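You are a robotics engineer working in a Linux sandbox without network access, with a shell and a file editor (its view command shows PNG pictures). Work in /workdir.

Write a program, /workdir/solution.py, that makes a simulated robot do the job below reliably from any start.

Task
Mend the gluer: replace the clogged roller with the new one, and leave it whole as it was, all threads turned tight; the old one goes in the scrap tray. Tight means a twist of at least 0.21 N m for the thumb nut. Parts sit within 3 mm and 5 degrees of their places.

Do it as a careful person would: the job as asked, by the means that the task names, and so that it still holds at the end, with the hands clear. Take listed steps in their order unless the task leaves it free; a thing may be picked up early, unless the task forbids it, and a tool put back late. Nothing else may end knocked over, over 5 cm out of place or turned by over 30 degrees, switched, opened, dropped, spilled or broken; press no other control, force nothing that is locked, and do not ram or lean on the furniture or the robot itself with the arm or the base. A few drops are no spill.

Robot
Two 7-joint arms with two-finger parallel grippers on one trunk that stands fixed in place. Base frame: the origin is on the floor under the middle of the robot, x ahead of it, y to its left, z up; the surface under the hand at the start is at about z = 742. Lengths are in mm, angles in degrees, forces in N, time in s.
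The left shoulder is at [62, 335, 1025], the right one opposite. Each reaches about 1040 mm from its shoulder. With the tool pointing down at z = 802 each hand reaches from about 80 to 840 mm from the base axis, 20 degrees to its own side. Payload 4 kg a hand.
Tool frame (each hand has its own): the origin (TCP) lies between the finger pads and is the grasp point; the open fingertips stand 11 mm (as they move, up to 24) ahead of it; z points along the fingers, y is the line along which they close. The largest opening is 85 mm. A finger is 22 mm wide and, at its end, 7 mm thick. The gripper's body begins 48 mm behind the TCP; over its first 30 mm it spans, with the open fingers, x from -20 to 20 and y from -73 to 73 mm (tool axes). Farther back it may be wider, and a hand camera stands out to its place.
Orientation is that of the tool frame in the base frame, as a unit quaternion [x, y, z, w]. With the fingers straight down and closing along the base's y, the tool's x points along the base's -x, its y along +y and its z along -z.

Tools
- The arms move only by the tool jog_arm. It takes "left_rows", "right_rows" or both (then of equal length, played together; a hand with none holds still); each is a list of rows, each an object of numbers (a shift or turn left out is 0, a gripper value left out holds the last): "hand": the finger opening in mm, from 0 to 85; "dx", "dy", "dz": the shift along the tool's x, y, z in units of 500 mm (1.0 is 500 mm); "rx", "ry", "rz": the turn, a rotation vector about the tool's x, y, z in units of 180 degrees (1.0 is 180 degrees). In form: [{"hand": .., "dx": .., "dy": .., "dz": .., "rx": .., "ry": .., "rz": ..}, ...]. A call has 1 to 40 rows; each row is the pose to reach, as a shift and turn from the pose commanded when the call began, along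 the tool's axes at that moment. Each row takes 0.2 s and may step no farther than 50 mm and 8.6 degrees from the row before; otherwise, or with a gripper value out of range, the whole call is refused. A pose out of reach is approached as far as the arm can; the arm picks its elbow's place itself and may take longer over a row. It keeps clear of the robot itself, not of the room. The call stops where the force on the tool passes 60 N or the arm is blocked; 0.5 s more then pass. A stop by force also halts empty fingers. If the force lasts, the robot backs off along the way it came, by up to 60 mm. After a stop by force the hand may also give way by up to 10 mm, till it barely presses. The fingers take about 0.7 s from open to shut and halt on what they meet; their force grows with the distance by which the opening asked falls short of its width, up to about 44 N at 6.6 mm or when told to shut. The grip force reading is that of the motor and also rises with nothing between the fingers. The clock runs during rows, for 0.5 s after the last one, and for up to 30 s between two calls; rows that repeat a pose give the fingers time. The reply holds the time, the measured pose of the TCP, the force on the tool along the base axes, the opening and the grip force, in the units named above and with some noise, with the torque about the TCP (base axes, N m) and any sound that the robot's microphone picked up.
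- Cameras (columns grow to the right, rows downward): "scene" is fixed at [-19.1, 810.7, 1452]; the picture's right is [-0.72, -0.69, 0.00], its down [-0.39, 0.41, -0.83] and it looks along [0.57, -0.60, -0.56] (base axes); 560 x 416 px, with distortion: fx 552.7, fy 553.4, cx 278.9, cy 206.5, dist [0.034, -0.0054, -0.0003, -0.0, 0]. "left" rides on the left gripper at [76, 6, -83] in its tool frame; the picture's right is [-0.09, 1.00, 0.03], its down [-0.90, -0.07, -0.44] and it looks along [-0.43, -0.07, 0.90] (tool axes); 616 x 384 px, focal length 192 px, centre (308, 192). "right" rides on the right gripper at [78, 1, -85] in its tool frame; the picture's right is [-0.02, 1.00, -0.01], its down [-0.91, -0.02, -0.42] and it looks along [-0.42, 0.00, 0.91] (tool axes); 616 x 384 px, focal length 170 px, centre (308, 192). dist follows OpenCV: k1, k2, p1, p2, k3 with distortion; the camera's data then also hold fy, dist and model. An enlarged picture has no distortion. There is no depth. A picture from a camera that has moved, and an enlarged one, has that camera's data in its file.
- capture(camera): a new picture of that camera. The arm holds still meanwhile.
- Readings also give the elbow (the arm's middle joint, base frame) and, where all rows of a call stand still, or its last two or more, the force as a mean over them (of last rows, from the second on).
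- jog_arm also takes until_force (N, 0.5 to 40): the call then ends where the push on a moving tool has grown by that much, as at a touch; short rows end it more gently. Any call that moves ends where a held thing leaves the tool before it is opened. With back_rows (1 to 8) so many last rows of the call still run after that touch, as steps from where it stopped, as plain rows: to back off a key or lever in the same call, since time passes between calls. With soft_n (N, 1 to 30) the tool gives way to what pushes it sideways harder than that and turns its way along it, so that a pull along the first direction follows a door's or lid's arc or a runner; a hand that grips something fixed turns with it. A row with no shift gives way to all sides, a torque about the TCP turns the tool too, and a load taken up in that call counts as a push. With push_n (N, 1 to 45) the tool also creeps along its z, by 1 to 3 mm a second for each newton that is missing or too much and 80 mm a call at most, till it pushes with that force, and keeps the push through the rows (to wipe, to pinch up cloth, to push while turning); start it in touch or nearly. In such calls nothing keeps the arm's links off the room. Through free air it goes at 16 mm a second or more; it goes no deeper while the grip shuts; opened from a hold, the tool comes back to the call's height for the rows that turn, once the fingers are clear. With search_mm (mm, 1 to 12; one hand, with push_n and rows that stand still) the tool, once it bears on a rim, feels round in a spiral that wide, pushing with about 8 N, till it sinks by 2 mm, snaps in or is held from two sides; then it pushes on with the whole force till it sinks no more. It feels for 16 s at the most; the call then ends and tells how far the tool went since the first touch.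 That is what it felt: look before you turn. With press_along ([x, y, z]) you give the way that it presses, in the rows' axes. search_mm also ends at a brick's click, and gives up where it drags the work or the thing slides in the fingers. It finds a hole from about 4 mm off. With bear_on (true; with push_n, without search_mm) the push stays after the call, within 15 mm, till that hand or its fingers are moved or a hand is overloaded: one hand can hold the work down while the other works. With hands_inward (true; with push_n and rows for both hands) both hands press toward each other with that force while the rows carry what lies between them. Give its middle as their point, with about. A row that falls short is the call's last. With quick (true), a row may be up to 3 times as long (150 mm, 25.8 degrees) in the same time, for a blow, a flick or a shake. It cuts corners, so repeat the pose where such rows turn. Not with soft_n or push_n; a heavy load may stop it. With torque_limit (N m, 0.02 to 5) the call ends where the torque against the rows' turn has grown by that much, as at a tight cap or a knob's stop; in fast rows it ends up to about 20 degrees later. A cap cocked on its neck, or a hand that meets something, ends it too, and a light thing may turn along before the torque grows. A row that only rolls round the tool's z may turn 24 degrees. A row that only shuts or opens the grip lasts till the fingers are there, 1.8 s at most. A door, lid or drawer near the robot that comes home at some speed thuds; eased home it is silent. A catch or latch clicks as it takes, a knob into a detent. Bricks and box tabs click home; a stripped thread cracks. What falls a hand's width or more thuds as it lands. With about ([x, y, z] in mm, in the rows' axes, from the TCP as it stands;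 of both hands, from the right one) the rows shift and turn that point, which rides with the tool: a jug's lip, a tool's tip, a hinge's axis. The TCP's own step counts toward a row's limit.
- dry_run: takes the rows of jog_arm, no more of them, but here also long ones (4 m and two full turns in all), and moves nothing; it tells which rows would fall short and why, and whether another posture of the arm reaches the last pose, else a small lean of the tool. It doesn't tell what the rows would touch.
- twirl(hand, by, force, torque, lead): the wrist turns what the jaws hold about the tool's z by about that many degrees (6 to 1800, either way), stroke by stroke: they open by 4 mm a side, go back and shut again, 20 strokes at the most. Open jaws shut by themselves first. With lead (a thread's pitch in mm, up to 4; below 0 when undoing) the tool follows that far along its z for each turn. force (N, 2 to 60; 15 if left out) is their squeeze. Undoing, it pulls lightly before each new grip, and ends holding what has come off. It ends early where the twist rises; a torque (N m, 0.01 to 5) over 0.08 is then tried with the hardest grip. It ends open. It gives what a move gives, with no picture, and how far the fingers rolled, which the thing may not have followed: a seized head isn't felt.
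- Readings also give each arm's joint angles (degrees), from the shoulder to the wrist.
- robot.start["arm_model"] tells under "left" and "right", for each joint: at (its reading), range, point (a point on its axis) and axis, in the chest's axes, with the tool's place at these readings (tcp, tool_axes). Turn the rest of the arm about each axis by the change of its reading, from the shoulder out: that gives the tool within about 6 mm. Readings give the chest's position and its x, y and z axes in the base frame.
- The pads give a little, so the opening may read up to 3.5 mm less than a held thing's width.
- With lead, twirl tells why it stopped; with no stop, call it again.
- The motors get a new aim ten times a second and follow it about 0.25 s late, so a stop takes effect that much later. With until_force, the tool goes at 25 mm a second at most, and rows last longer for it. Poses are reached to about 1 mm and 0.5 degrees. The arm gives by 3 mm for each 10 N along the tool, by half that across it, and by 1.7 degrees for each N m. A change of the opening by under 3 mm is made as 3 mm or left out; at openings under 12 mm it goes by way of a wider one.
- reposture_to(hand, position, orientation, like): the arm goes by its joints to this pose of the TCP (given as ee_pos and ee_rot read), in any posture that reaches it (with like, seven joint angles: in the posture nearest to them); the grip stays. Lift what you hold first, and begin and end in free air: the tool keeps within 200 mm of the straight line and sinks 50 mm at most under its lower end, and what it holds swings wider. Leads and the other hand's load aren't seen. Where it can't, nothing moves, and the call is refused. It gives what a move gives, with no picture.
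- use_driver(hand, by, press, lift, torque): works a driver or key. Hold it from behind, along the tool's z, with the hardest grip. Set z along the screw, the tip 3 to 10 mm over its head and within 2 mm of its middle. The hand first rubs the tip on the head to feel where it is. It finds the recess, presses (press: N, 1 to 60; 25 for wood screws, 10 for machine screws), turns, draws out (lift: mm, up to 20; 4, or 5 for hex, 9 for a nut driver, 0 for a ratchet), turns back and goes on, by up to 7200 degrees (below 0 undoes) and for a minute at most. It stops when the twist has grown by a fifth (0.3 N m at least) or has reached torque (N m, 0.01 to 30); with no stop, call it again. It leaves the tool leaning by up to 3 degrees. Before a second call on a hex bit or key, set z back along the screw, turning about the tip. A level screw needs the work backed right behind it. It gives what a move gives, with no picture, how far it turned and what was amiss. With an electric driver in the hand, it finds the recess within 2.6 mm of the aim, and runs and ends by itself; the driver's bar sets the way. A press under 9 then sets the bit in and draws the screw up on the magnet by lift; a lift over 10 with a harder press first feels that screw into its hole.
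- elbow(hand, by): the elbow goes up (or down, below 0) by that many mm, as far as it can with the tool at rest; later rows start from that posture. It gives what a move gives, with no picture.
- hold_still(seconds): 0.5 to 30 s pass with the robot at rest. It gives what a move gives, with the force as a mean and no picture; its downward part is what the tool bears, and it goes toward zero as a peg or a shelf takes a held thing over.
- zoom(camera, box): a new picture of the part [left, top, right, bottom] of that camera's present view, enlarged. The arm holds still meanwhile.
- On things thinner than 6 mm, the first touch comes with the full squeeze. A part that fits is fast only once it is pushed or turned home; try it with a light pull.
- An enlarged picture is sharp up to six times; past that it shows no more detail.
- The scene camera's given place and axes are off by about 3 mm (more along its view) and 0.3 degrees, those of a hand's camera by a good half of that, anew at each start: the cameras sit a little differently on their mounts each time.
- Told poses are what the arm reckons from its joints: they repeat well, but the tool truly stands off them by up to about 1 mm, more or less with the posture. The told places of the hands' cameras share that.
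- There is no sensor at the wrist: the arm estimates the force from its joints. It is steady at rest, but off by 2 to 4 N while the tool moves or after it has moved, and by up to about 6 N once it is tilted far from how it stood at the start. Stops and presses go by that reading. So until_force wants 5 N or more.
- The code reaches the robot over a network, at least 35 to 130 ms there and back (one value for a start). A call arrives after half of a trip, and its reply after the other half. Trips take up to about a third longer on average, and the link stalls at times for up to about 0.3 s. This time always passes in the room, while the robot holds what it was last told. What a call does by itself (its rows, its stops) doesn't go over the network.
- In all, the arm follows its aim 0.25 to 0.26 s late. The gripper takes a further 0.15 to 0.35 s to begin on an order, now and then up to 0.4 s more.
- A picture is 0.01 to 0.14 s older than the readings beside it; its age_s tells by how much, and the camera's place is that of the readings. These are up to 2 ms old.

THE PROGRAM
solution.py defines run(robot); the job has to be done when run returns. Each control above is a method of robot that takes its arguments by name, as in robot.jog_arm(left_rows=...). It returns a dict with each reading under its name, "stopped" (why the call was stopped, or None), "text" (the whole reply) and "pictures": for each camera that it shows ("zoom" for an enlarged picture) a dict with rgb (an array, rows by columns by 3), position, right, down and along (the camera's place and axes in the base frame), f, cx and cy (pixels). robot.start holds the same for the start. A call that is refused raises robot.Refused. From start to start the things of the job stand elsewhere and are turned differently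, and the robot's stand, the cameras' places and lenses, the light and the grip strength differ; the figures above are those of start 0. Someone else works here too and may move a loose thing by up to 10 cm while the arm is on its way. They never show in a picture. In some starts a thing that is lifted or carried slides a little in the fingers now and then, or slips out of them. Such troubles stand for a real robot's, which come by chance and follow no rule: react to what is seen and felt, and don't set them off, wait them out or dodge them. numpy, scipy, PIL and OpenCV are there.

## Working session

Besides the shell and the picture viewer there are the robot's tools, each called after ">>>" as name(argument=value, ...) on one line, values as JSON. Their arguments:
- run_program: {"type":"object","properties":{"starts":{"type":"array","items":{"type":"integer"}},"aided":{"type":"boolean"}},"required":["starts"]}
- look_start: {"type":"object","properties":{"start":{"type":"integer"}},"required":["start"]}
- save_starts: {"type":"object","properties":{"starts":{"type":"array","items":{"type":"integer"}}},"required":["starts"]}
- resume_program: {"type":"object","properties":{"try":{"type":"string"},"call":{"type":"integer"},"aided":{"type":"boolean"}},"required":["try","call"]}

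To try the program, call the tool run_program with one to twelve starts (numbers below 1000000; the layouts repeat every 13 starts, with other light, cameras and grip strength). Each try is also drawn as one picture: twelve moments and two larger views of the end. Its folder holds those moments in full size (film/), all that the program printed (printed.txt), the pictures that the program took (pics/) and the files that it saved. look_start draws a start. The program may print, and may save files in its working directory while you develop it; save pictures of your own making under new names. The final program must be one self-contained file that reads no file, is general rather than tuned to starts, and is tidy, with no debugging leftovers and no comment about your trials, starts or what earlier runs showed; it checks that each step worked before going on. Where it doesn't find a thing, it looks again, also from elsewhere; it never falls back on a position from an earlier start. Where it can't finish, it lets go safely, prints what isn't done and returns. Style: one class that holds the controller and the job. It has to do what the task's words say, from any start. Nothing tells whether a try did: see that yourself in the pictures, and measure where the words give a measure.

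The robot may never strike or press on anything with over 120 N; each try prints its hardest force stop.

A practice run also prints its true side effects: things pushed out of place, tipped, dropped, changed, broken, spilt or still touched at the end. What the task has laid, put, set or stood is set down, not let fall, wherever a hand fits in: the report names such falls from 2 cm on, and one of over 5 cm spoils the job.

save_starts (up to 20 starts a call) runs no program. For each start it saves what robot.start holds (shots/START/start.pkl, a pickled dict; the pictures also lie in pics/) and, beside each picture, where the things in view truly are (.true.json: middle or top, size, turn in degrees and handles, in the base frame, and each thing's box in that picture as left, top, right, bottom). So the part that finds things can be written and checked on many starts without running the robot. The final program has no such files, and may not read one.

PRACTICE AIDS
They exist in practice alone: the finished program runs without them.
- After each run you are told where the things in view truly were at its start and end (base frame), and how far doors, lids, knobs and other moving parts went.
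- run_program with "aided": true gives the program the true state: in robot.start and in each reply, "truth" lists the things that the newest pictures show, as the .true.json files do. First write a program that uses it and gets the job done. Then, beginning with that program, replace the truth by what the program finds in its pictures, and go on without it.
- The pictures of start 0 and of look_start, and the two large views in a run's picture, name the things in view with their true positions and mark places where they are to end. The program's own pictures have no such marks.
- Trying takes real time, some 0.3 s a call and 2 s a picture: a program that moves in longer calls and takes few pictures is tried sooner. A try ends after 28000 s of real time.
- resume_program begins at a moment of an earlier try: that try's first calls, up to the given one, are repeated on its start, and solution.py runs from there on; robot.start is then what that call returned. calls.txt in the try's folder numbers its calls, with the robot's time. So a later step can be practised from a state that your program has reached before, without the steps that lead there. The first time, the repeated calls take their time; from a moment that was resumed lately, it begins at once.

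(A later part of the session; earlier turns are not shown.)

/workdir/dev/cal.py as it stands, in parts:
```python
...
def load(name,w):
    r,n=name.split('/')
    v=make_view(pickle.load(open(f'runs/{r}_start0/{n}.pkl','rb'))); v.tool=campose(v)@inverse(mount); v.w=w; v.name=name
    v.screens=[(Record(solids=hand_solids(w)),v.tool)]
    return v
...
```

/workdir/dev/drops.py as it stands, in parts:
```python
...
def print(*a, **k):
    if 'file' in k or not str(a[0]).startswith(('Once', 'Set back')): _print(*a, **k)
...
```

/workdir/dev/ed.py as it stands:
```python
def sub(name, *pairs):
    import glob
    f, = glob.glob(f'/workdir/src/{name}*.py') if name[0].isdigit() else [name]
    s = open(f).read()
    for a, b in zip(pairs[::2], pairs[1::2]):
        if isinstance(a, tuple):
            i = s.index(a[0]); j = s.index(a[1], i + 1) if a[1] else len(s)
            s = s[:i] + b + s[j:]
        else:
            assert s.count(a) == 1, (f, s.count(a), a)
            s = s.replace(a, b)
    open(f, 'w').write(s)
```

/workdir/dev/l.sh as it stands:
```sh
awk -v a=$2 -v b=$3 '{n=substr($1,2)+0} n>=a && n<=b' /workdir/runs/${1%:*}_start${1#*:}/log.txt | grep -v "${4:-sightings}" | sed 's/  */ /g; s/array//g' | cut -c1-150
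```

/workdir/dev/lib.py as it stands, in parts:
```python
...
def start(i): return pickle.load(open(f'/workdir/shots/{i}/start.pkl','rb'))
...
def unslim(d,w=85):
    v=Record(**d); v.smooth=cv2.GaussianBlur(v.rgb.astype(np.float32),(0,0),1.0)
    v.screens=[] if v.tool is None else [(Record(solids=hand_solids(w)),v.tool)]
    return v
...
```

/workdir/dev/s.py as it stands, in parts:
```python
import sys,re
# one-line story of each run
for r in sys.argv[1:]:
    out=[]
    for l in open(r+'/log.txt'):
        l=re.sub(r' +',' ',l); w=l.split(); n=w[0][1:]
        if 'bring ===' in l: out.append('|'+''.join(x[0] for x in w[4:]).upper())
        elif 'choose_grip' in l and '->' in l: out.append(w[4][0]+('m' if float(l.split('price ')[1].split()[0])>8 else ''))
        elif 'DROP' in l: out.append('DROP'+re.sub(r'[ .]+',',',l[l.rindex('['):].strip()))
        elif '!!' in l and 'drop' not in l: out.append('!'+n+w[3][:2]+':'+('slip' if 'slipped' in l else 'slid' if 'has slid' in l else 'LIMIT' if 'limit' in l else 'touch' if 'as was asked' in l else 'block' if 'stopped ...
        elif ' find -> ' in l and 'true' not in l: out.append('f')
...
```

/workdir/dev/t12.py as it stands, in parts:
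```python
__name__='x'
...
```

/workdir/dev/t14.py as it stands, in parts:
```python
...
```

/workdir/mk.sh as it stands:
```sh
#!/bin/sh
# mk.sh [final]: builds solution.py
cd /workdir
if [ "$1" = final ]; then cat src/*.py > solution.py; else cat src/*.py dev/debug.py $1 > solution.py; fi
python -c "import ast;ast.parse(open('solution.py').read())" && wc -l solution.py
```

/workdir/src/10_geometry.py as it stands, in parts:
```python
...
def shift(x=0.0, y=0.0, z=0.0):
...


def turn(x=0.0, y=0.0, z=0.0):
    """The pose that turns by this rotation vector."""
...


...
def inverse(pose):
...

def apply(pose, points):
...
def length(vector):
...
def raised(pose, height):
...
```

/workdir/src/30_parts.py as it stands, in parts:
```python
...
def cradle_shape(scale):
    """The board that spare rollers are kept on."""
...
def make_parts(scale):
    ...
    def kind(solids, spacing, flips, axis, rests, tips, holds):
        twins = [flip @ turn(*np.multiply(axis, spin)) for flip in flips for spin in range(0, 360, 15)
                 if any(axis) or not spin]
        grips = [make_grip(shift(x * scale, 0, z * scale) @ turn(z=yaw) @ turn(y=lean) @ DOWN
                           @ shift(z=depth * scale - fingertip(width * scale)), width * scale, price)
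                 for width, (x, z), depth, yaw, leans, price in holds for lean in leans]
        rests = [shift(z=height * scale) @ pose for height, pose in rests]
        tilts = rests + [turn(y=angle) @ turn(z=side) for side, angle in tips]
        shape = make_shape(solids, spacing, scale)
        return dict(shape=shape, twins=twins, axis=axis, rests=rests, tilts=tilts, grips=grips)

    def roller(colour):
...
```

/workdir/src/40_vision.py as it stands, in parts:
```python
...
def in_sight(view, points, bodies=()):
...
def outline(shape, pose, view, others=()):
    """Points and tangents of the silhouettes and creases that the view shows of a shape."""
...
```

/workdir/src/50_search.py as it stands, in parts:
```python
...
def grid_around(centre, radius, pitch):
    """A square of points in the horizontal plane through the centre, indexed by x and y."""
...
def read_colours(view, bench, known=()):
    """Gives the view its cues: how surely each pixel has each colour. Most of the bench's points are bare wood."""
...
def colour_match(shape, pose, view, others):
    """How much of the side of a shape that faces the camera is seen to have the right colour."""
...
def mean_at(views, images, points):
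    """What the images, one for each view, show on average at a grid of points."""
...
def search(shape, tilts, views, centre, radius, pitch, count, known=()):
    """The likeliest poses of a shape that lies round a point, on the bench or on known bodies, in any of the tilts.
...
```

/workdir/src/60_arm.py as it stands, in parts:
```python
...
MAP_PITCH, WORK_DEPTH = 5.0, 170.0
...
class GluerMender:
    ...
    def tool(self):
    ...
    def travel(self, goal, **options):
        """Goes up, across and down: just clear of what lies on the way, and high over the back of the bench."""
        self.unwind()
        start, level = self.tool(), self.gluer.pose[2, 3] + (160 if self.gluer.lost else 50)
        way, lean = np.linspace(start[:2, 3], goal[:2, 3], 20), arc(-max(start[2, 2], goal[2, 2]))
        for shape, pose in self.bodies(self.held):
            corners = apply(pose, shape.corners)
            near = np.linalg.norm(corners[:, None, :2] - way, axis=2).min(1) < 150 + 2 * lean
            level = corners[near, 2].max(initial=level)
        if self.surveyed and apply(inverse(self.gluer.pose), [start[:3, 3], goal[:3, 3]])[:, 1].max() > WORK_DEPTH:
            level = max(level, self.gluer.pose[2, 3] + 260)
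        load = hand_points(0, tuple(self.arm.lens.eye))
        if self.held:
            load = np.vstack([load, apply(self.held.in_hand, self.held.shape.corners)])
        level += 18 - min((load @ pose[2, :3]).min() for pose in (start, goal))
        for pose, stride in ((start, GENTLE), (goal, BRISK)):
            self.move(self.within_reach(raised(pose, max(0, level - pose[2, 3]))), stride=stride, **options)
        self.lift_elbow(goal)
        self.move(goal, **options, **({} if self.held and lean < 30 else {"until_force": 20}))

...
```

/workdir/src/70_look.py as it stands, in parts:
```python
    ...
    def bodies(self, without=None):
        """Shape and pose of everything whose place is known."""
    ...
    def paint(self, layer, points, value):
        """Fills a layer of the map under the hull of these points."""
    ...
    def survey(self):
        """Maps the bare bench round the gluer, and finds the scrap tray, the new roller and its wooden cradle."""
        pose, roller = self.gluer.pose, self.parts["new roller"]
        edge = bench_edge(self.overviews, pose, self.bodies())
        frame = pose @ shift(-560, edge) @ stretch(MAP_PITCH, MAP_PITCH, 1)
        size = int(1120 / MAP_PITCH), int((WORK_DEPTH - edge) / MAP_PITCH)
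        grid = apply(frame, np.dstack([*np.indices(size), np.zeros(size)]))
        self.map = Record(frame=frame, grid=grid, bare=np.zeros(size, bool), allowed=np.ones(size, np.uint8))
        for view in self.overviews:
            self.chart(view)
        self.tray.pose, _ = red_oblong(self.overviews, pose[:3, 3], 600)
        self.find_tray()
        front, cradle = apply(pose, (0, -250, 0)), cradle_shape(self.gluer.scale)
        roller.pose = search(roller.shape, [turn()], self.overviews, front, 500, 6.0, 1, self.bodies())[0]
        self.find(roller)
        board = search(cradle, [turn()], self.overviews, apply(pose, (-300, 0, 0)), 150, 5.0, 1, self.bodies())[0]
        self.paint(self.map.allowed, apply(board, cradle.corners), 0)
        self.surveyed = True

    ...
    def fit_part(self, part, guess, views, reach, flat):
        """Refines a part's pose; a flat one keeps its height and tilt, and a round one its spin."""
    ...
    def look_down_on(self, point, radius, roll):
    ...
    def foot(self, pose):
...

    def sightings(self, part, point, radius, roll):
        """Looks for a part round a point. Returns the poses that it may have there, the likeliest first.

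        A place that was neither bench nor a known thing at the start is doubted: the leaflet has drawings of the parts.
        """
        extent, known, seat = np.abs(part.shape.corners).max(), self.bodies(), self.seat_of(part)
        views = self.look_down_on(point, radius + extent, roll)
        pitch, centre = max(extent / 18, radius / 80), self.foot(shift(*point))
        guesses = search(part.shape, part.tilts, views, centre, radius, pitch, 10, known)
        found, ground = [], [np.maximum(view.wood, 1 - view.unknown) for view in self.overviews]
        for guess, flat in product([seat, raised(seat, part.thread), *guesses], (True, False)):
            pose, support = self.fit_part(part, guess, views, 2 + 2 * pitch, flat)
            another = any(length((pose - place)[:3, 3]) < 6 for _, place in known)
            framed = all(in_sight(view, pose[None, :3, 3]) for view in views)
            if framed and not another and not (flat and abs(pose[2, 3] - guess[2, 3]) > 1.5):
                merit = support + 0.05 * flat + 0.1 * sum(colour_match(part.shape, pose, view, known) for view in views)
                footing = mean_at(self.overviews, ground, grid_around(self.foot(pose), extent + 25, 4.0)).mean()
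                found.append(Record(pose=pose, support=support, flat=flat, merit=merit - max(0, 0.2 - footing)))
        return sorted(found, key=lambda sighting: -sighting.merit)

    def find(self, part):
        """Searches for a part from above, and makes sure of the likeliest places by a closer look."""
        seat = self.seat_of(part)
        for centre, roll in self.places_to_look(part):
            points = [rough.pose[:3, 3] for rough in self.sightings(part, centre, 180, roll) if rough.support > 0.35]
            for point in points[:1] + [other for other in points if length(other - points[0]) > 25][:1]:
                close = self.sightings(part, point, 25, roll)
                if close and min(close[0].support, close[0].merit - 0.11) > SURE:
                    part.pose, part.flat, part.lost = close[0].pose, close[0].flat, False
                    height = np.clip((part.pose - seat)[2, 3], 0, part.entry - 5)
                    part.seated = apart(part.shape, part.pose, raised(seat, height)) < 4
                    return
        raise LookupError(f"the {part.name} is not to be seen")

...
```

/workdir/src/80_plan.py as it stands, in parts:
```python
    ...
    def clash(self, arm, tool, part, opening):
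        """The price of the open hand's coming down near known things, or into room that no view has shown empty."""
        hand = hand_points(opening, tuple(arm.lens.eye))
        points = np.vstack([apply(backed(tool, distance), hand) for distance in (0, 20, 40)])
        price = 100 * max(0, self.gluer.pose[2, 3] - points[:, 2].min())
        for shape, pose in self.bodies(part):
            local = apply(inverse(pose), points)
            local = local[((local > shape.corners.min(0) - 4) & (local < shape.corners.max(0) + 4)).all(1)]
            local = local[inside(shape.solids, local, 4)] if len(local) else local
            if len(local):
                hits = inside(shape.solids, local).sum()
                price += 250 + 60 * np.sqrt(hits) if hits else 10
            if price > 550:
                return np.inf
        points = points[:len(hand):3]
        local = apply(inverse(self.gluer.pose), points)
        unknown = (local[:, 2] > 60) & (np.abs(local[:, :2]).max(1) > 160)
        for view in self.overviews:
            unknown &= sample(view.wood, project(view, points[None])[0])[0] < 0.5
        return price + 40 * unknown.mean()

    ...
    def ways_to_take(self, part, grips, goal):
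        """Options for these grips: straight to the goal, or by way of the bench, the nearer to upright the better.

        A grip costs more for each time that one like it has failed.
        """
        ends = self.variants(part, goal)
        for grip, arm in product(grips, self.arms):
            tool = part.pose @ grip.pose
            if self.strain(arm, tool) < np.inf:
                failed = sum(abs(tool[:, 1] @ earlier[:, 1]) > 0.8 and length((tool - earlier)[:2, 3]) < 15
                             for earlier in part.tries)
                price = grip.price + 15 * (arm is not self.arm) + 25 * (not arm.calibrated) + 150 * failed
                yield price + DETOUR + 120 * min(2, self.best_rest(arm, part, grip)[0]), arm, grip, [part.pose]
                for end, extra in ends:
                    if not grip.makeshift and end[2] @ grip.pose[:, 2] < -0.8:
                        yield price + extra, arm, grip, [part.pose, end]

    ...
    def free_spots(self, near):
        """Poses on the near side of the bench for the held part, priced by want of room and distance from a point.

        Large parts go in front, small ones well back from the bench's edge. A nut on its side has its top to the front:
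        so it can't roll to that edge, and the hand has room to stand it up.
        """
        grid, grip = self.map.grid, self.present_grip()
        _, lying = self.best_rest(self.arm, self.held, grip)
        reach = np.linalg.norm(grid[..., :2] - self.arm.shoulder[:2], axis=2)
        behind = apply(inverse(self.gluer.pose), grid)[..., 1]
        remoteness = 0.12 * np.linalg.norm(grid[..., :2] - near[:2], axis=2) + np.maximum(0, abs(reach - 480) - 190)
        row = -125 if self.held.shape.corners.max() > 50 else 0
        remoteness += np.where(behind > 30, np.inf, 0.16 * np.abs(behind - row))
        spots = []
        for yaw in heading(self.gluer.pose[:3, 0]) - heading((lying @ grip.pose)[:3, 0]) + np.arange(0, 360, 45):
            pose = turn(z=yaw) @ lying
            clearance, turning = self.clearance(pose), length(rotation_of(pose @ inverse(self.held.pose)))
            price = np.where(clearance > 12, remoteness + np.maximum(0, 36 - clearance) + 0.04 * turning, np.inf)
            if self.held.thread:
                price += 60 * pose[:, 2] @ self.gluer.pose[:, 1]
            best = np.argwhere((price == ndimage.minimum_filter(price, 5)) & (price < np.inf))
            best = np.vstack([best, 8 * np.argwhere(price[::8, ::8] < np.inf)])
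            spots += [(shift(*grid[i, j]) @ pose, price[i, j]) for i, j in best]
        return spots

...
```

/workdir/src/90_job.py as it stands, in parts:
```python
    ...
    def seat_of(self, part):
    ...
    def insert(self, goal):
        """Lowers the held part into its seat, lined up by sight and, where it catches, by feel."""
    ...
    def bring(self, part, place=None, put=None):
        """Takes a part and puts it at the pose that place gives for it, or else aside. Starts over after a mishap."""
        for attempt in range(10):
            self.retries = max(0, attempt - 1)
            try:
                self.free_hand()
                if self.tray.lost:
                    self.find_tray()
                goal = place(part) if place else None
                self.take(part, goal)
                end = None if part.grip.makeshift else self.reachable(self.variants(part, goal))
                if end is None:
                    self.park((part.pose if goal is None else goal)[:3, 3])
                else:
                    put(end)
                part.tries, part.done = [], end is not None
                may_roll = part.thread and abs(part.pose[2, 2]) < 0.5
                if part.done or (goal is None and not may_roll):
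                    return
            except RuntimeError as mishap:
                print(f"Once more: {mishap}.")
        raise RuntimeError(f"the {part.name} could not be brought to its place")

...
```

```bash
cd /workdir && cat > /tmp/e.py <<'E'
import sys; sys.path.insert(0,'dev')
from ed import sub
sub('70', ('    def sightings(self', '    def find(self, part)'),
'''    def on_bench(self, pose):
        cell = apply(inverse(self.map.frame), pose[:3, 3])
        return -30 < cell[0] < len(self.map.grid) + 30 and cell[1] > -2

    def likeness(self, part, pose, views):
        """What speaks for or against a part's having a pose, beside its outline.

        Rollers are told apart by colour. At the back, what wasn't bench at the start may be the leaflet's drawings.
        """
        known = self.bodies()
        rivals = [other for other in map(self.parts.get, ("new roller", "pressure roller"))
                  if other is not part and other.axis == part.axis]
        own, *others = (np.mean([colour_match(one.shape, pose, view, known) for view in views])
                        for one in (part, *rivals))
        another = max(others, default=0) > 0.4 or any(length((pose - place)[:3, 3]) < 6 for _, place in known)
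        if another or not self.on_bench(pose) or not all(in_sight(view, pose[None, :3, 3]) for view in views):
            return -np.inf
        if (inverse(self.gluer.pose) @ pose)[1, 3] < WORK_DEPTH:
            return 0.2 * own
        ground = [np.maximum(view.wood, 1 - view.unknown) for view in self.overviews]
        return 0.2 * own - 0.3 * max(0, 0.8 - mean_at(self.overviews, ground, grid_around(self.foot(pose), 40, 4)).mean())

    def sightings(self, part, point, radius, roll):
        """Looks for a part round a point. Returns the poses that it may have there, the likeliest first."""
        extent, seat = np.abs(part.shape.corners).max(), self.seat_of(part)
        views = self.look_down_on(point, radius + extent, roll)
        pitch, centre = max(extent / 18, radius / 80), self.foot(shift(*point))
        guesses = search(part.shape, part.tilts, views, centre, radius, pitch, 10, self.bodies())
        found = []
        for guess, flat in product([seat, raised(seat, part.thread), *guesses], (True, False)):
            pose, support = self.fit_part(part, guess, views, 2 + 2 * pitch, flat)
            merit = support + 0.05 * flat + self.likeness(part, pose, views)
            if min(support, merit) > 0.35 and not (flat and abs(pose[2, 3] - guess[2, 3]) > 1.5):
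                found.append(Record(pose=pose, support=support, flat=flat, merit=merit))
        return sorted(found, key=lambda sighting: -sighting.merit)

''',
"for rough in self.sightings(part, centre, 180, roll) if rough.support > 0.35]", "for rough in self.sightings(part, centre, 180, roll)]",
('''        front, cradle = apply(pose''', '''        self.paint(self.map.allowed, apply(board'''),
'''        beside, cradle = pose @ shift(-300), cradle_shape(self.gluer.scale)
        guesses = search(roller.shape, [turn()], self.overviews, apply(pose, (0, -100, 0)), 500, 6.0, 8, self.bodies())
        near = (guess for guess in guesses if self.on_bench(guess) and not self.at_back(guess))
        roller.pose = next(near, beside)
        self.find(roller)
        board = search(cradle, [turn()], self.overviews, beside[:3, 3], 150, 5.0, 1, self.bodies())[0]
''',
'''        if (inverse(self.gluer.pose) @ pose)[1, 3] < WORK_DEPTH:
''', '''        if not self.at_back(pose):
''',
'''        return 0.2 * own - 0.3 * max(0, 0.8 - mean_at(self.overviews, ground, grid_around(self.foot(pose), 40, 4)).mean())
''', '''        footing = mean_at(self.overviews, ground, grid_around(self.foot(pose), 40, 4.0)).mean()
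        return 0.2 * own - 0.3 * max(0, 0.8 - footing)
''',
'''    def likeness(self''', '''    def at_back(self, pose):
        return (inverse(self.gluer.pose) @ pose)[1, 3] > WORK_DEPTH

    def likeness(self''')
sub('60', "if self.surveyed and apply(inverse(self.gluer.pose), [start[:3, 3], goal[:3, 3]])[:, 1].max() > WORK_DEPTH:",
 "if self.surveyed and (self.at_back(start) or self.at_back(goal)):")
sub('80', '''                failed = sum(abs(tool[:, 1] @ earlier[:, 1]) > 0.8 and length((tool - earlier)[:2, 3]) < 15
                             for earlier in part.tries)
''', '''                failed = sum(np.exp(-length((tool - earlier) @ (0, 0, 20, 1)) / 12) for earlier in part.tries
                             if abs(tool[:, 1] @ earlier[:, 1]) > 0.8)
''', "150 * failed", "200 * failed",
'''        points = points[:len(hand):3]
''', '''        low = apply(inverse(self.map.frame), points[points[:, 2] < self.gluer.pose[2, 3] + 13])
        price += 3 * ndimage.map_coordinates(ndimage.gaussian_filter(1.0 - self.map.allowed, 1.2), low.T[:2], order=1).sum()
        points = points[:len(hand):3]
''',
'''        price += 3 * ndimage.map_coordinates(ndimage.gaussian_filter(1.0 - self.map.allowed, 1.2), low.T[:2], order=1).sum()
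''', '''        uneven = ndimage.gaussian_filter(1.0 - self.map.allowed, 1.2)
        price += 3 * ndimage.map_coordinates(uneven, low.T[:2], order=1).sum()
''')
sub('90', "for attempt in range(10):", "for attempt in range(14):")
E
python3 /tmp/e.py; ./mk.sh; awk 'length>120{print FILENAME": "FNR}' src/*.py
cat > dev/t18.py <<'E'
__name__='x'
exec(open('/workdir/dev/t10.py').read())
for run in sys.argv[1:]:
    D=pickle.load(open(run+'/survey.pkl','rb')); m=object.__new__(GluerMender); vars(m).update(D); r=m.parts['new roller']; true=r.pose; r.lost=True; pose=m.gluer.pose
    m.overviews=[read_colours(unslim(v),m.map.grid,m.bodies()) for v in m.overviews]
    G=search(r.shape,[turn()],m.overviews,apply(pose,(0,-100,0)),500,6.0,8,m.bodies())
    k=[i for i,g in enumerate(G) if m.on_bench(g) and not m.at_back(g)]
    print(run[14:],k[:1],[round(length((G[i]-true)[:3,3])) for i in k[:2]],end='; ')
E
ls -d runs/028_start35 runs/026_* | xargs -P 2 -n 7 python3 dev/t18.py; echo; python3 dev/t12.py 028:1001:612 028:35:305 026:54:300 024:1001:330;  grep -B1 "find -> \[" runs/028_start24/log.txt | grep "left nut r25" | sed 's/.* s\([0-9]*\) .*/\1/' | head -6 | xargs python3 dev/t14.py 028_start24 | cut -c1-50
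```

```text
1824 solution.py
59 [5] [10, 36]; 60 [1] [7]; 61 [5] [6, 79]; 62 [0] [3]; 63 [0] [2, 85]; 35 [4] [7]; 52 [1] [3]; 53 [0] [2, 371]; 54 [0] [7]; 55 [0] [4, 299]; 56 [0] [6, 252]; 57 [0] [8, 117]; 58 [0] [16, 83]; 
028:1001:612 left nut [-256.   31.   10.] [-0. -0. -1.] left lean 36 w 26 price 76 clash 26 rank 1 3.6s
028:35:305 left nut [-188.    2.   16.] [-0.8  0.   0.6] left lean 0 w 32 price 190 clash 12 rank 0 5.6s
026:54:300 clogged roller [302. 111.  26.] [-0. -0.  1.] right lean 0 w 43 price 0 clash 7 rank 0 0.3s
024:1001:330 right spacer [78. -1. 69.] [-0.  0.  1.] left lean 1 w 13 price 0 clash 10 rank 0 0.0s
22 25 4s [-194  249   18]-1.00 0.66/0.52 [-194  24
28 25 4s [-149  258    2]-0.99 0.66/0.50 [-136  23
35 25 4s [-144  277   11]-0.99 0.71/0.51 [-153  27
41 25 4s [-142  294   20]-0.98 0.76/0.55 [-150  28
47 25 4s [-143  294   19]-0.98 0.76/0.54 [-143  29
54 25 4s [-152  293   20]-0.98 0.79/0.56 [-143  29
```

```bash
cd /workdir && cat > /tmp/e.py <<'E'
import sys; sys.path.insert(0,'dev')
from ed import sub
sub('70', "(0, -100, 0)), 500, 6.0, 8, self.bodies())", "(0, -200, 0)), 500, 6.0, 30, self.bodies())",
 "        if not self.at_back(pose):\n", "        if part.large or not self.at_back(pose):\n",
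 "Rollers are told apart by colour. At the back, what wasn't bench at the start may be the leaflet's drawings.",
 "Rollers are told apart by colour. A small part where there was no bench may be a drawing on the leaflet.")
sub('80', "row = -125 if self.held.shape.corners.max() > 50 else 0", "row = -125 if self.held.large else 0")
sub('30', "return dict(shape=shape, twins=twins, axis=axis, rests=rests, tilts=tilts, grips=grips)",
 "return dict(shape=shape, large=shape.corners.max() > 50, twins=twins, axis=axis, rests=rests, tilts=tilts,\n                    grips=grips)")
E
python3 /tmp/e.py; ./mk.sh; awk 'length>120{print FILENAME": "FNR}' src/*.py; python3 dev/t18.py runs/028_start35 runs/026_start59 runs/026_start63; python3 dev/t14.py 028_start24 22 2 | cut -c1-60
```

```text
1825 solution.py
35 [4] [7]; 59 [5] [10, 36]; 63 [0] [2, 85]; 22 25 4s [-194  249   18]-1.00 0.66/0.52 [-194  249   15]-1.
2 25 5s [ -73 -126   22]0.00 0.71/0.89 [ -73 -126   22]-0.00
```

>>> run_program(starts=[64,65,66,67,68,69,70,71,72,73,74,76])

```text
start 64: the program ran to its end; ended at 1106 s after 623 calls; force stops 0; side effects: none; picture: runs/029_start64/film.png
truly, at the start (base frame, mm): new roller middle [607.0, 370.0, 776.0], turned 84.0 degrees; pressure roller middle [490.0, 87.0, 838.0], turned -86.0 degrees; spacer block middle [495.0, 2.0, 817.0], turned -86.0 degrees; spacer block middle [484.0, 173.0, 817.0], turned 94.0 degrees; bridge bar middle [490.0, 87.0, 863.0], turned -86.0 degrees; thumb nut middle [539.0, 15.0, 866.0], turned -34.0 degrees; thumb nut middle [441.0, 160.0, 866.0], turned 79.0 degrees; clogged roller middle [490.0, 87.0, 796.0], turned -86.0 degrees; scrap tray top [594.0, -195.0, 753.0], turned -100.0 degrees; scrap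 tray middle [594.0, -195.0, 768.0], turned -100.0 degrees; roller cradle middle [563.0, 342.0, 755.0], turned -100.0 degrees
truly, at the end (base frame, mm): new roller middle [490.0, 87.0, 796.0], turned 93.0 degrees; pressure roller middle [490.0, 87.0, 838.0], turned -87.0 degrees; spacer block middle [495.0, 2.0, 817.0], turned -86.0 degrees; spacer block middle [485.0, 172.0, 817.0], turned 96.0 degrees; bridge bar middle [490.0, 87.0, 863.0], turned -87.0 degrees; thumb nut middle [539.0, 15.0, 865.0], turned 27.0 degrees; thumb nut middle [441.0, 160.0, 865.0], turned 51.0 degrees; clogged roller middle [595.0, -194.0, 774.0], turned 79.0 degrees; scrap tray top [594.0, -195.0, 753.0], turned -100.0 degrees; right pegged last middle [591.0, -768.0, 788.0], turned 7.0 degrees; right punched insole middle [403.0, -820.0, 764.0], turned -84.0 degrees; insole rest middle [409.0, -819.0, 755.0], turned 4.0 degrees
Once more: the left arm was stopped in row 9 (left hand): the force on the tool changed by as much as was asked; the commanded pose now lies on the row's line, as far along as the tool got.
The gluer is mended.
calls 623 clock 1105.9 real 1103 cpu 52

start 65: the program ran to its end; ended at 1040 s after 586 calls; force stops 0; side effects: none; picture: runs/029_start65/film.png
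truly, at the start (base frame, mm): new roller middle [411.0, 304.0, 763.0], turned -180.0 degrees; pressure roller middle [450.0, 155.0, 833.0], turned -90.0 degrees; spacer block middle [451.0, 68.0, 811.0], turned -90.0 degrees; spacer block middle [450.0, 242.0, 811.0], turned 90.0 degrees; bridge bar middle [451.0, 155.0, 858.0], turned -90.0 degrees; thumb nut middle [496.0, 78.0, 860.0], turned -90.0 degrees; thumb nut middle [405.0, 231.0, 861.0], turned -1.0 degrees; clogged roller middle [451.0, 155.0, 789.0], turned -90.0 degrees; scrap tray top [522.0, -133.0, 746.0], turned -101.0 degrees; roller cradle middle [498.0, 482.0, 748.0], turned -101.0 degrees; scrap tray middle [522.0, -133.0, 761.0], turned -101.0 degrees; leaflet middle [739.0, 380.0, 866.0], turned -91.0 degrees
truly, at the end (base frame, mm): new roller middle [450.0, 155.0, 789.0], turned 90.0 degrees; pressure roller middle [451.0, 155.0, 833.0], turned -90.0 degrees; spacer block middle [451.0, 67.0, 811.0], turned -90.0 degrees; spacer block middle [450.0, 243.0, 811.0], turned 90.0 degrees; bridge bar middle [450.0, 154.0, 858.0], turned -90.0 degrees; thumb nut middle [496.0, 78.0, 860.0], turned -84.0 degrees; thumb nut middle [405.0, 231.0, 860.0], turned -46.0 degrees; clogged roller middle [522.0, -132.0, 767.0], turned 78.0 degrees; scrap tray top [522.0, -133.0, 746.0], turned -101.0 degrees; right pegged last middle [501.0, -705.0, 782.0], turned 3.0 degrees; left pegged last middle [502.0, -800.0, 782.0], turned -3.0 degrees; roller cradle middle [498.0, 482.0, 748.0], turned -101.0 degrees; right punched insole middle [311.0, -746.0, 758.0], turned -88.0 degrees; insole rest middle [316.0, -746.0, 749.0], turned 0.0 degrees
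The gluer is mended.
calls 586 clock 1040.2 real 1032 cpu 51

start 66: the program ran to its end; ended at 1197 s after 649 calls; force stops 0; side effects: none; picture: runs/029_start66/film.png
truly, at the start (base frame, mm): new roller middle [427.0, 155.0, 767.0], turned -86.0 degrees; pressure roller middle [601.0, 96.0, 837.0], turned -89.0 degrees; spacer block middle [603.0, 9.0, 816.0], turned -89.0 degrees; spacer block middle [600.0, 184.0, 816.0], turned 91.0 degrees; bridge bar middle [602.0, 96.0, 863.0], turned -89.0 degrees; thumb nut middle [649.0, 20.0, 865.0], turned -89.0 degrees; thumb nut middle [555.0, 173.0, 866.0], turned -146.0 degrees; clogged roller middle [602.0, 96.0, 794.0], turned -89.0 degrees; scrap tray top [717.0, -172.0, 750.0], turned -99.0 degrees; roller cradle middle [598.0, 421.0, 752.0], turned -63.0 degrees
truly, at the end (base frame, mm): new roller middle [602.0, 97.0, 794.0], turned -89.0 degrees; pressure roller middle [602.0, 96.0, 837.0], turned -89.0 degrees; spacer block middle [603.0, 8.0, 816.0], turned -89.0 degrees; spacer block middle [600.0, 185.0, 816.0], turned 91.0 degrees; bridge bar middle [602.0, 96.0, 863.0], turned -89.0 degrees; thumb nut middle [649.0, 20.0, 865.0], turned -91.0 degrees; thumb nut middle [555.0, 173.0, 865.0], turned -77.0 degrees; clogged roller middle [716.0, -172.0, 771.0], turned 81.0 degrees; scrap tray top [717.0, -172.0, 750.0], turned -99.0 degrees; right punched insole middle [477.0, -806.0, 761.0], turned -87.0 degrees; insole rest middle [482.0, -806.0, 752.0], turned 1.0 degrees; right pegged last middle [666.0, -763.0, 781.0], turned 4.0 degrees; roller cradle middle [598.0, 421.0, 752.0], turned -63.0 degrees; left pegged last middle [668.0, -858.0, 781.0],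 turned -2.0 degrees
The gluer is mended.
calls 649 clock 1196.5 real 1173 cpu 52

start 67: the program ran to its end; ended at 1095 s after 613 calls; force stops 0; side effects: none; picture: runs/029_start67/film.png
truly, at the start (base frame, mm): new roller middle [572.0, 193.0, 760.0], turned 68.0 degrees; pressure roller middle [527.0, -100.0, 827.0], turned -91.0 degrees; spacer block middle [525.0, -191.0, 804.0], turned -91.0 degrees; spacer block middle [528.0, -8.0, 804.0], turned 89.0 degrees; bridge bar middle [527.0, -100.0, 854.0], turned -91.0 degrees; thumb nut middle [574.0, -181.0, 856.0], turned 33.0 degrees; thumb nut middle [481.0, -18.0, 856.0], turned 98.0 degrees; clogged roller middle [527.0, -100.0, 782.0], turned -91.0 degrees; scrap tray top [633.0, -402.0, 736.0], turned -72.0 degrees; roller cradle middle [572.0, 193.0, 738.0], turned -112.0 degrees
truly, at the end (base frame, mm): new roller middle [527.0, -100.0, 782.0], turned 89.0 degrees; pressure roller middle [528.0, -99.0, 827.0], turned -91.0 degrees; spacer block middle [526.0, -192.0, 804.0], turned -91.0 degrees; spacer block middle [529.0, -7.0, 804.0], turned 89.0 degrees; bridge bar middle [527.0, -99.0, 854.0], turned -91.0 degrees; thumb nut middle [574.0, -181.0, 856.0], turned -134.0 degrees; thumb nut middle [481.0, -18.0, 856.0], turned 2.0 degrees; clogged roller middle [633.0, -401.0, 758.0], turned -73.0 degrees; scrap tray top [633.0, -402.0, 736.0], turned -72.0 degrees
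The gluer is mended.
calls 613 clock 1095.1 real 1114 cpu 60

start 68: the program ran to its end; ended at 1069 s after 606 calls; force stops 0; side effects: none; picture: runs/029_start68/film.png
truly, at the start (base frame, mm): new roller middle [389.0, 318.0, 763.0], turned -98.0 degrees; pressure roller middle [502.0, 114.0, 832.0], turned -96.0 degrees; spacer block middle [494.0, 28.0, 810.0], turned -96.0 degrees; spacer block middle [511.0, 200.0, 810.0], turned 84.0 degrees; bridge bar middle [503.0, 114.0, 857.0], turned -96.0 degrees; thumb nut middle [540.0, 34.0, 859.0], turned 33.0 degrees; thumb nut middle [465.0, 194.0, 859.0], turned -96.0 degrees; clogged roller middle [502.0, 114.0, 789.0], turned -96.0 degrees; scrap tray top [543.0, -184.0, 745.0], turned -111.0 degrees; scrap tray middle [543.0, -184.0, 759.0], turned -111.0 degrees; roller cradle middle [562.0, 424.0, 748.0], turned 42.0 degrees; leaflet middle [790.0, 378.0, 867.0], turned -90.0 degrees
truly, at the end (base frame, mm): new roller middle [503.0, 113.0, 789.0], turned 84.0 degrees; pressure roller middle [502.0, 113.0, 832.0], turned -96.0 degrees; spacer block middle [494.0, 27.0, 810.0], turned -96.0 degrees; spacer block middle [512.0, 200.0, 810.0], turned 84.0 degrees; bridge bar middle [503.0, 115.0, 857.0], turned 84.0 degrees; thumb nut middle [540.0, 34.0, 859.0], turned -115.0 degrees; thumb nut middle [465.0, 194.0, 859.0], turned 108.0 degrees; clogged roller middle [544.0, -183.0, 766.0], turned 69.0 degrees; scrap tray top [543.0, -184.0, 745.0], turned -111.0 degrees; right pegged last middle [464.0, -747.0, 780.0], turned -3.0 degrees; left pegged last middle [455.0, -841.0, 780.0], turned -9.0 degrees; right punched insole middle [271.0, -768.0, 757.0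], turned -94.0 degrees; insole rest middle [276.0, -768.0, 748.0], turned -6.0 degrees; roller cradle middle [562.0, 424.0, 748.0], turned 42.0 degrees
The gluer is mended.
calls 606 clock 1069.3 real 1116 cpu 68

start 69: the program ran to its end; ended at 1320 s after 690 calls; force stops 0; side effects: none; picture: runs/029_start69/film.png
truly, at the start (base frame, mm): new roller middle [520.0, 294.0, 758.0], turned 47.0 degrees; pressure roller middle [599.0, 37.0, 823.0], turned -88.0 degrees; spacer block middle [602.0, -52.0, 801.0], turned -88.0 degrees; spacer block middle [596.0, 125.0, 801.0], turned 92.0 degrees; bridge bar middle [599.0, 37.0, 848.0], turned -88.0 degrees; thumb nut middle [648.0, -39.0, 850.0], turned -88.0 degrees; thumb nut middle [550.0, 113.0, 850.0], turned -88.0 degrees; clogged roller middle [599.0, 37.0, 779.0], turned -88.0 degrees; scrap tray top [694.0, -273.0, 735.0], turned -92.0 degrees; roller cradle middle [520.0, 294.0, 736.0], turned -133.0 degrees
truly, at the end (base frame, mm): new roller middle [599.0, 36.0, 779.0], turned -88.0 degrees; pressure roller middle [599.0, 37.0, 823.0], turned -88.0 degrees; spacer block middle [603.0, -53.0, 801.0], turned -88.0 degrees; spacer block middle [596.0, 126.0, 801.0], turned 92.0 degrees; bridge bar middle [599.0, 37.0, 848.0], turned -88.0 degrees; thumb nut middle [648.0, -39.0, 850.0], turned 180.0 degrees; thumb nut middle [550.0, 113.0, 850.0], turned -135.0 degrees; clogged roller middle [694.0, -273.0, 756.0], turned 88.0 degrees; scrap tray top [694.0, -273.0, 735.0], turned -92.0 degrees; right punched insole middle [492.0, -868.0, 745.0], turned -86.0 degrees; insole rest middle [498.0, -868.0, 737.0], turned 2.0 degrees
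Once more: the right spacer slipped out of the fingers.
The gluer is mended.
calls 690 clock 1319.7 real 1340 cpu 91

start 70: the program ran to its end; ended at 993 s after 569 calls; force stops 0; side effects: none; picture: runs/029_start70/film.png
truly, at the start (base frame, mm): new roller middle [522.0, 583.0, 773.0], turned -117.0 degrees; pressure roller middle [501.0, 214.0, 847.0], turned -89.0 degrees; spacer block middle [503.0, 118.0, 823.0], turned -89.0 degrees; spacer block middle [499.0, 310.0, 823.0], turned 91.0 degrees; bridge bar middle [502.0, 214.0, 875.0], turned -89.0 degrees; thumb nut middle [554.0, 131.0, 878.0], turned -29.0 degrees; thumb nut middle [450.0, 298.0, 877.0], turned -89.0 degrees; clogged roller middle [501.0, 214.0, 799.0], turned -89.0 degrees; scrap tray top [616.0, -89.0, 750.0], turned -80.0 degrees; roller cradle middle [490.0, 460.0, 753.0], turned -126.0 degrees; scrap tray middle [616.0, -89.0, 763.0], turned -80.0 degrees
truly, at the end (base frame, mm): new roller middle [501.0, 215.0, 799.0], turned -89.0 degrees; pressure roller middle [502.0, 215.0, 847.0], turned -89.0 degrees; spacer block middle [504.0, 118.0, 823.0], turned -89.0 degrees; spacer block middle [500.0, 311.0, 823.0], turned 91.0 degrees; bridge bar middle [503.0, 214.0, 875.0], turned -88.0 degrees; thumb nut middle [554.0, 131.0, 877.0], turned -50.0 degrees; thumb nut middle [450.0, 298.0, 877.0], turned 34.0 degrees; clogged roller middle [617.0, -88.0, 773.0], turned -80.0 degrees; scrap tray top [616.0, -89.0, 750.0], turned -80.0 degrees; right pegged last middle [572.0, -644.0, 784.0], turned 4.0 degrees; right punched insole middle [383.0, -689.0, 761.0], turned -87.0 degrees; left pegged last middle [575.0, -739.0, 784.0], turned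 -2.0 degrees; insole rest middle [388.0, -688.0, 753.0], turned 1.0 degrees; roller cradle middle [490.0, 460.0, 753.0], turned -126.0 degrees; left punched insole middle [393.0, -899.0, 761.0], turned -91.0 degrees; insole rest middle [388.0, -898.0, 753.0], turned 1.0 degrees
The gluer is mended.
calls 569 clock 992.6 real 1017 cpu 58

start 71: the program ran to its end; ended at 1201 s after 638 calls; force stops 0; side effects: none; picture: runs/029_start71/film.png
truly, at the start (base frame, mm): new roller middle [749.0, 264.0, 777.0], turned -119.0 degrees; pressure roller middle [651.0, -22.0, 843.0], turned -86.0 degrees; spacer block middle [657.0, -112.0, 821.0], turned -86.0 degrees; spacer block middle [645.0, 68.0, 821.0], turned 94.0 degrees; bridge bar middle [651.0, -22.0, 870.0], turned -86.0 degrees; thumb nut middle [704.0, -98.0, 872.0], turned -86.0 degrees; thumb nut middle [599.0, 54.0, 872.0], turned 143.0 degrees; clogged roller middle [651.0, -22.0, 798.0], turned -86.0 degrees; scrap tray top [763.0, -290.0, 753.0], turned -84.0 degrees; roller cradle middle [687.0, 235.0, 755.0], turned -117.0 degrees; scrap tray middle [763.0, -290.0, 766.0], turned -84.0 degrees
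truly, at the end (base frame, mm): new roller middle [651.0, -22.0, 798.0], turned 94.0 degrees; pressure roller middle [651.0, -22.0, 843.0], turned -86.0 degrees; spacer block middle [658.0, -113.0, 821.0], turned -86.0 degrees; spacer block middle [645.0, 69.0, 821.0], turned 94.0 degrees; bridge bar middle [651.0, -22.0, 870.0], turned -86.0 degrees; thumb nut middle [704.0, -98.0, 872.0], turned 133.0 degrees; thumb nut middle [599.0, 54.0, 872.0], turned -130.0 degrees; clogged roller middle [763.0, -289.0, 775.0], turned -84.0 degrees; scrap tray top [763.0, -290.0, 753.0], turned -84.0 degrees
Once more: the bridge slipped out of the fingers.
The gluer is mended.
calls 638 clock 1201.1 real 1233 cpu 71

start 72: the program ran to its end; ended at 1161 s after 632 calls; force stops 0; side effects: none; picture: runs/029_start72/film.png
truly, at the start (base frame, mm): new roller middle [558.0, 711.0, 771.0], turned -131.0 degrees; pressure roller middle [509.0, 411.0, 844.0], turned -97.0 degrees; spacer block middle [497.0, 312.0, 820.0], turned -97.0 degrees; spacer block middle [521.0, 510.0, 820.0], turned 83.0 degrees; bridge bar middle [510.0, 411.0, 873.0], turned -97.0 degrees; thumb nut middle [551.0, 317.0, 877.0], turned -159.0 degrees; thumb nut middle [469.0, 504.0, 876.0], turned -97.0 degrees; clogged roller middle [509.0, 411.0, 795.0], turned -97.0 degrees; scrap tray top [583.0, 90.0, 745.0], turned -113.0 degrees; scrap tray middle [583.0, 90.0, 759.0], turned -113.0 degrees
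truly, at the end (base frame, mm): new roller middle [510.0, 410.0, 795.0], turned 83.0 degrees; pressure roller middle [509.0, 411.0, 845.0], turned -97.0 degrees; spacer block middle [498.0, 311.0, 820.0], turned -97.0 degrees; spacer block middle [521.0, 510.0, 819.0], turned 83.0 degrees; bridge bar middle [510.0, 410.0, 873.0], turned -97.0 degrees; thumb nut middle [551.0, 317.0, 876.0], turned 174.0 degrees; thumb nut middle [469.0, 504.0, 876.0], turned 156.0 degrees; clogged roller middle [582.0, 91.0, 769.0], turned 67.0 degrees; scrap tray top [583.0, 90.0, 745.0], turned -113.0 degrees; left pegged last middle [447.0, -544.0, 781.0], turned -10.0 degrees; right pegged last middle [459.0, -450.0, 781.0], turned -4.0 degrees; leaflet middle [716.0, -602.0, 878.0], turned -97.0 degrees; roller cradle middle [583.0, 738.0, 747.0], turned -131.0 degrees; left punched insole middle [245.0, -676.0, 756.0], turned -99.0 degrees; insole rest middle [240.0, -675.0, 747.0], turned -7.0 degrees; right punched insole middle [265.0, -467.0, 756.0], turned -95.0 degrees
The gluer is mended.
calls 632 clock 1160.5 real 1143 cpu 55

start 73: the program ran to its end; ended at 1111 s after 617 calls; force stops 0; side effects: none; picture: runs/029_start73/film.png
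truly, at the start (base frame, mm): new roller middle [599.0, 399.0, 766.0], turned 170.0 degrees; pressure roller middle [655.0, 231.0, 837.0], turned -91.0 degrees; spacer block middle [653.0, 143.0, 815.0], turned -91.0 degrees; spacer block middle [657.0, 320.0, 815.0], turned 89.0 degrees; bridge bar middle [655.0, 231.0, 863.0], turned -91.0 degrees; thumb nut middle [700.0, 152.0, 866.0], turned -105.0 degrees; thumb nut middle [611.0, 310.0, 866.0], turned 79.0 degrees; clogged roller middle [655.0, 231.0, 793.0], turned -91.0 degrees; scrap tray top [730.0, -64.0, 748.0], turned -111.0 degrees
truly, at the end (base frame, mm): new roller middle [656.0, 231.0, 793.0], turned 89.0 degrees; pressure roller middle [655.0, 231.0, 837.0], turned -91.0 degrees; spacer block middle [653.0, 142.0, 815.0], turned -91.0 degrees; spacer block middle [657.0, 321.0, 815.0], turned 89.0 degrees; bridge bar middle [656.0, 231.0, 863.0], turned -91.0 degrees; thumb nut middle [700.0, 152.0, 865.0], turned -143.0 degrees; thumb nut middle [611.0, 310.0, 865.0], turned -62.0 degrees; clogged roller middle [729.0, -64.0, 770.0], turned 69.0 degrees; scrap tray top [730.0, -64.0, 748.0], turned -111.0 degrees; right punched insole middle [493.0, -665.0, 759.0], turned -89.0 degrees; insole rest middle [498.0, -665.0, 751.0], turned -1.0 degrees; right pegged last middle [684.0, -630.0, 783.0], turned 2.0 degrees; left pegged last middle [682.0, -725.0, 783.0], turned -4.0 degrees; roller cradle middle [643.0, 547.0, 751.0], turned 79.0 degrees; left punched insole middle [493.0, -875.0, 759.0], turned -93.0 degrees; insole rest middle [488.0, -875.0, 751.0], turned -1.0 degrees
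The gluer is mended.
calls 617 clock 1111.1 real 1061 cpu 52

start 74: the program ran to its end; ended at 1227 s after 645 calls; force stops 0; side effects: none; picture: runs/029_start74/film.png
truly, at the start (base frame, mm): new roller middle [675.0, 596.0, 755.0], turned 24.0 degrees; pressure roller middle [596.0, 359.0, 834.0], turned -84.0 degrees; spacer block middle [606.0, 261.0, 809.0], turned -84.0 degrees; spacer block middle [585.0, 456.0, 809.0], turned 96.0 degrees; bridge bar middle [596.0, 359.0, 862.0], turned -84.0 degrees; thumb nut middle [656.0, 278.0, 865.0], turned 119.0 degrees; thumb nut middle [536.0, 439.0, 866.0], turned 0.0 degrees; clogged roller middle [596.0, 359.0, 785.0], turned -84.0 degrees; scrap tray top [725.0, 98.0, 735.0], turned -74.0 degrees; roller cradle middle [558.0, 627.0, 738.0], turned -56.0 degrees
truly, at the end (base frame, mm): new roller middle [596.0, 359.0, 785.0], turned -84.0 degrees; pressure roller middle [596.0, 358.0, 834.0], turned -84.0 degrees; spacer block middle [607.0, 260.0, 809.0], turned -84.0 degrees; spacer block middle [586.0, 457.0, 809.0], turned 96.0 degrees; bridge bar middle [597.0, 359.0, 862.0], turned -84.0 degrees; thumb nut middle [656.0, 278.0, 865.0], turned -149.0 degrees; thumb nut middle [536.0, 439.0, 865.0], turned -122.0 degrees; clogged roller middle [727.0, 99.0, 759.0], turned -74.0 degrees; scrap tray top [725.0, 98.0, 735.0], turned -74.0 degrees; right punched insole middle [554.0, -551.0, 747.0], turned -82.0 degrees; roller cradle middle [558.0, 627.0, 738.0], turned -56.0 degrees; insole rest middle [560.0, -550.0, 738.0], turned 6.0 degrees; left punched insole middle [582.0, -759.0, 747.0], turned -86.0 degrees; insole rest middle [577.0, -760.0, 738.0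], turned 6.0 degrees; left pegged last middle [750.0, -585.0, 771.0], turned 3.0 degrees
The gluer is mended.
calls 645 clock 1226.8 real 1163 cpu 54

start 76: the program ran to its end; ended at 1059 s after 576 calls; force stops 0; side effects: none; picture: runs/029_start76/film.png
truly, at the start (base frame, mm): new roller middle [403.0, 372.0, 767.0], turned -32.0 degrees; pressure roller middle [547.0, 393.0, 842.0], turned -52.0 degrees; spacer block middle [606.0, 319.0, 819.0], turned -52.0 degrees; spacer block middle [489.0, 467.0, 819.0], turned 128.0 degrees; bridge bar middle [548.0, 393.0, 870.0], turned -52.0 degrees; thumb nut middle [638.0, 359.0, 873.0], turned -23.0 degrees; thumb nut middle [458.0, 428.0, 873.0], turned -6.0 degrees; clogged roller middle [548.0, 393.0, 795.0], turned -52.0 degrees; scrap tray top [800.0, 254.0, 747.0], turned -52.0 degrees; roller cradle middle [357.0, 682.0, 750.0], turned -4.0 degrees
truly, at the end (base frame, mm): new roller middle [548.0, 393.0, 795.0], turned -52.0 degrees; pressure roller middle [548.0, 394.0, 842.0], turned -52.0 degrees; spacer block middle [607.0, 319.0, 819.0], turned -52.0 degrees; spacer block middle [489.0, 469.0, 819.0], turned 128.0 degrees; bridge bar middle [548.0, 394.0, 870.0], turned -52.0 degrees; thumb nut middle [638.0, 359.0, 872.0], turned -85.0 degrees; thumb nut middle [458.0, 428.0, 872.0], turned 0.0 degrees; clogged roller middle [799.0, 255.0, 770.0], turned -52.0 degrees; scrap tray top [800.0, 254.0, 747.0], turned -52.0 degrees; roller cradle middle [357.0, 682.0, 750.0], turned -4.0 degrees; leaflet middle [611.0, 869.0, 886.0], turned -53.0 degrees
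The gluer is mended.
calls 576 clock 1059.3 real 1051 cpu 53
```

```bash
cd /workdir && ./mk.sh final && cp solution.py good_029.py; python3 dev/s.py runs/029_start* | cut -c1-170; n=$(grep -m1 "!! " runs/029_start64/log.txt | tr -d '[' | cut -d' ' -f1); sh dev/l.sh 029:64 $((n-10)) $((n+25)) | cut -c1-115; grep -h "find_tray ->" runs/029_start64/log.txt | head -1 | cut -c1-100
```

```text
1703 solution.py
029:64 f|RN l|LN l|B l|PR l|RS l|LS l|CR r|NR l|LS l|RS l|PR l|B l|LN l !471ta:touch l|RN l
029:65 f|RN l|LN l|B l|PR l|RS l|LS l|CR l|NR l|LS l|RS l|PR l|B l s3.6|LN l|RN l
029:66 f|RN r|LN l|B l|PR l|RS l|LS l|CR r|NR r|LS l|RS l|PR l|B l|LN l|RN l
029:67 f|RN r|LN r|B r|PR r s14.2|RS r|LS r|CR r|NR l|LS l|RS r|PR r|B r|LN r|RN r
029:68 f|RN l|LN l|B l|PR l|RS l|LS l|CR l|NR l|LS l|RS l|PR l|B l f l|LN l|RN l
029:69 f|RN r|LN r|B r|PR r|RS r|LS l s13.3|CR r|NR l|LS l|RS l !392in:slip f rm f l|PR l|B r|LN r|RN r
029:70 f|RN l|LN l|B l|PR l|RS l|LS l|CR l|NR l|LS l|RS l|PR l|B l|LN l|RN l
029:71 f|RN r|LN r|B r !200pa:slip f r|PR r|RS r|LS l|CR r|NR l s5.6|LS l s3.5|RS r|PR r|B r|LN r|RN r
029:72 f|RN l|LN l|B l|PR l|RS l|LS l|CR l|NR l s6.9|LS l|RS l|PR l|B l|LN l|RN l
029:73 f|RN l|LN l|B l|PR l|RS l|LS l|CR l|NR l|LS l|RS l|PR l|B l|LN l|RN l
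029:74 f|RN l|LN l|B l|PR l|RS l|LS l|CR l|NR l|LS l|RS l|PR l|B l|LN l|RN l
029:76 f|RN l|LN l|B l|PR l|RS l|LS l|CR l|NR l|LS l|RS l|PR l|B l|LN l|RN l
[462 783] f37 sight bridge 0.88 d [ 0.6 0.1 0.2 0.3 -0.3 -0.1]
[462 783] bring === left nut
[462 783] choose_grip -> left [478.7 246.8 778.2][ 3.3 -0.1 -0.2] w 26 price 0 roll 15 strain 9 clash 1
[466 792] f38 sight left nut 0.79 d [ 0.1 -0.5 0.7 -0.1 -0.1 -1.4]
[471 800] !! take the left arm was stopped in row 9 (left hand): the force on the tool changed by as much as was as
[471 800] choose_grip -> left [479.1 246.9 778.9][48.3 -0.1 -0.2] w 26 price 0 roll 60 strain 10 clash 1
[476 809] f39 sight left nut 0.80 d [ 0.4 -0.1 0.4 -0.1 -0.3 -0.7]
[488 828] f40 hold left nut 0.85/0.86 slide 1.1 d [-0.9 -0.4 0.4 0.1 -0.2 -0. ]
[488 828] f41 seat gluer 0.80 d [-0.6 0.1 0.4 0. -0. 0. ]
[494 836] lower -> -0.07 miss [-0.06 0.3 ] F [-0.8 0.5 1.9] at [-75.3 -44.3 123.1][105. -0. -0.]
[46 76]   find_tray -> [ 594.3 -194.9  749.2][79.5  0.   0. ] [240.   116.28  70.  ]
```

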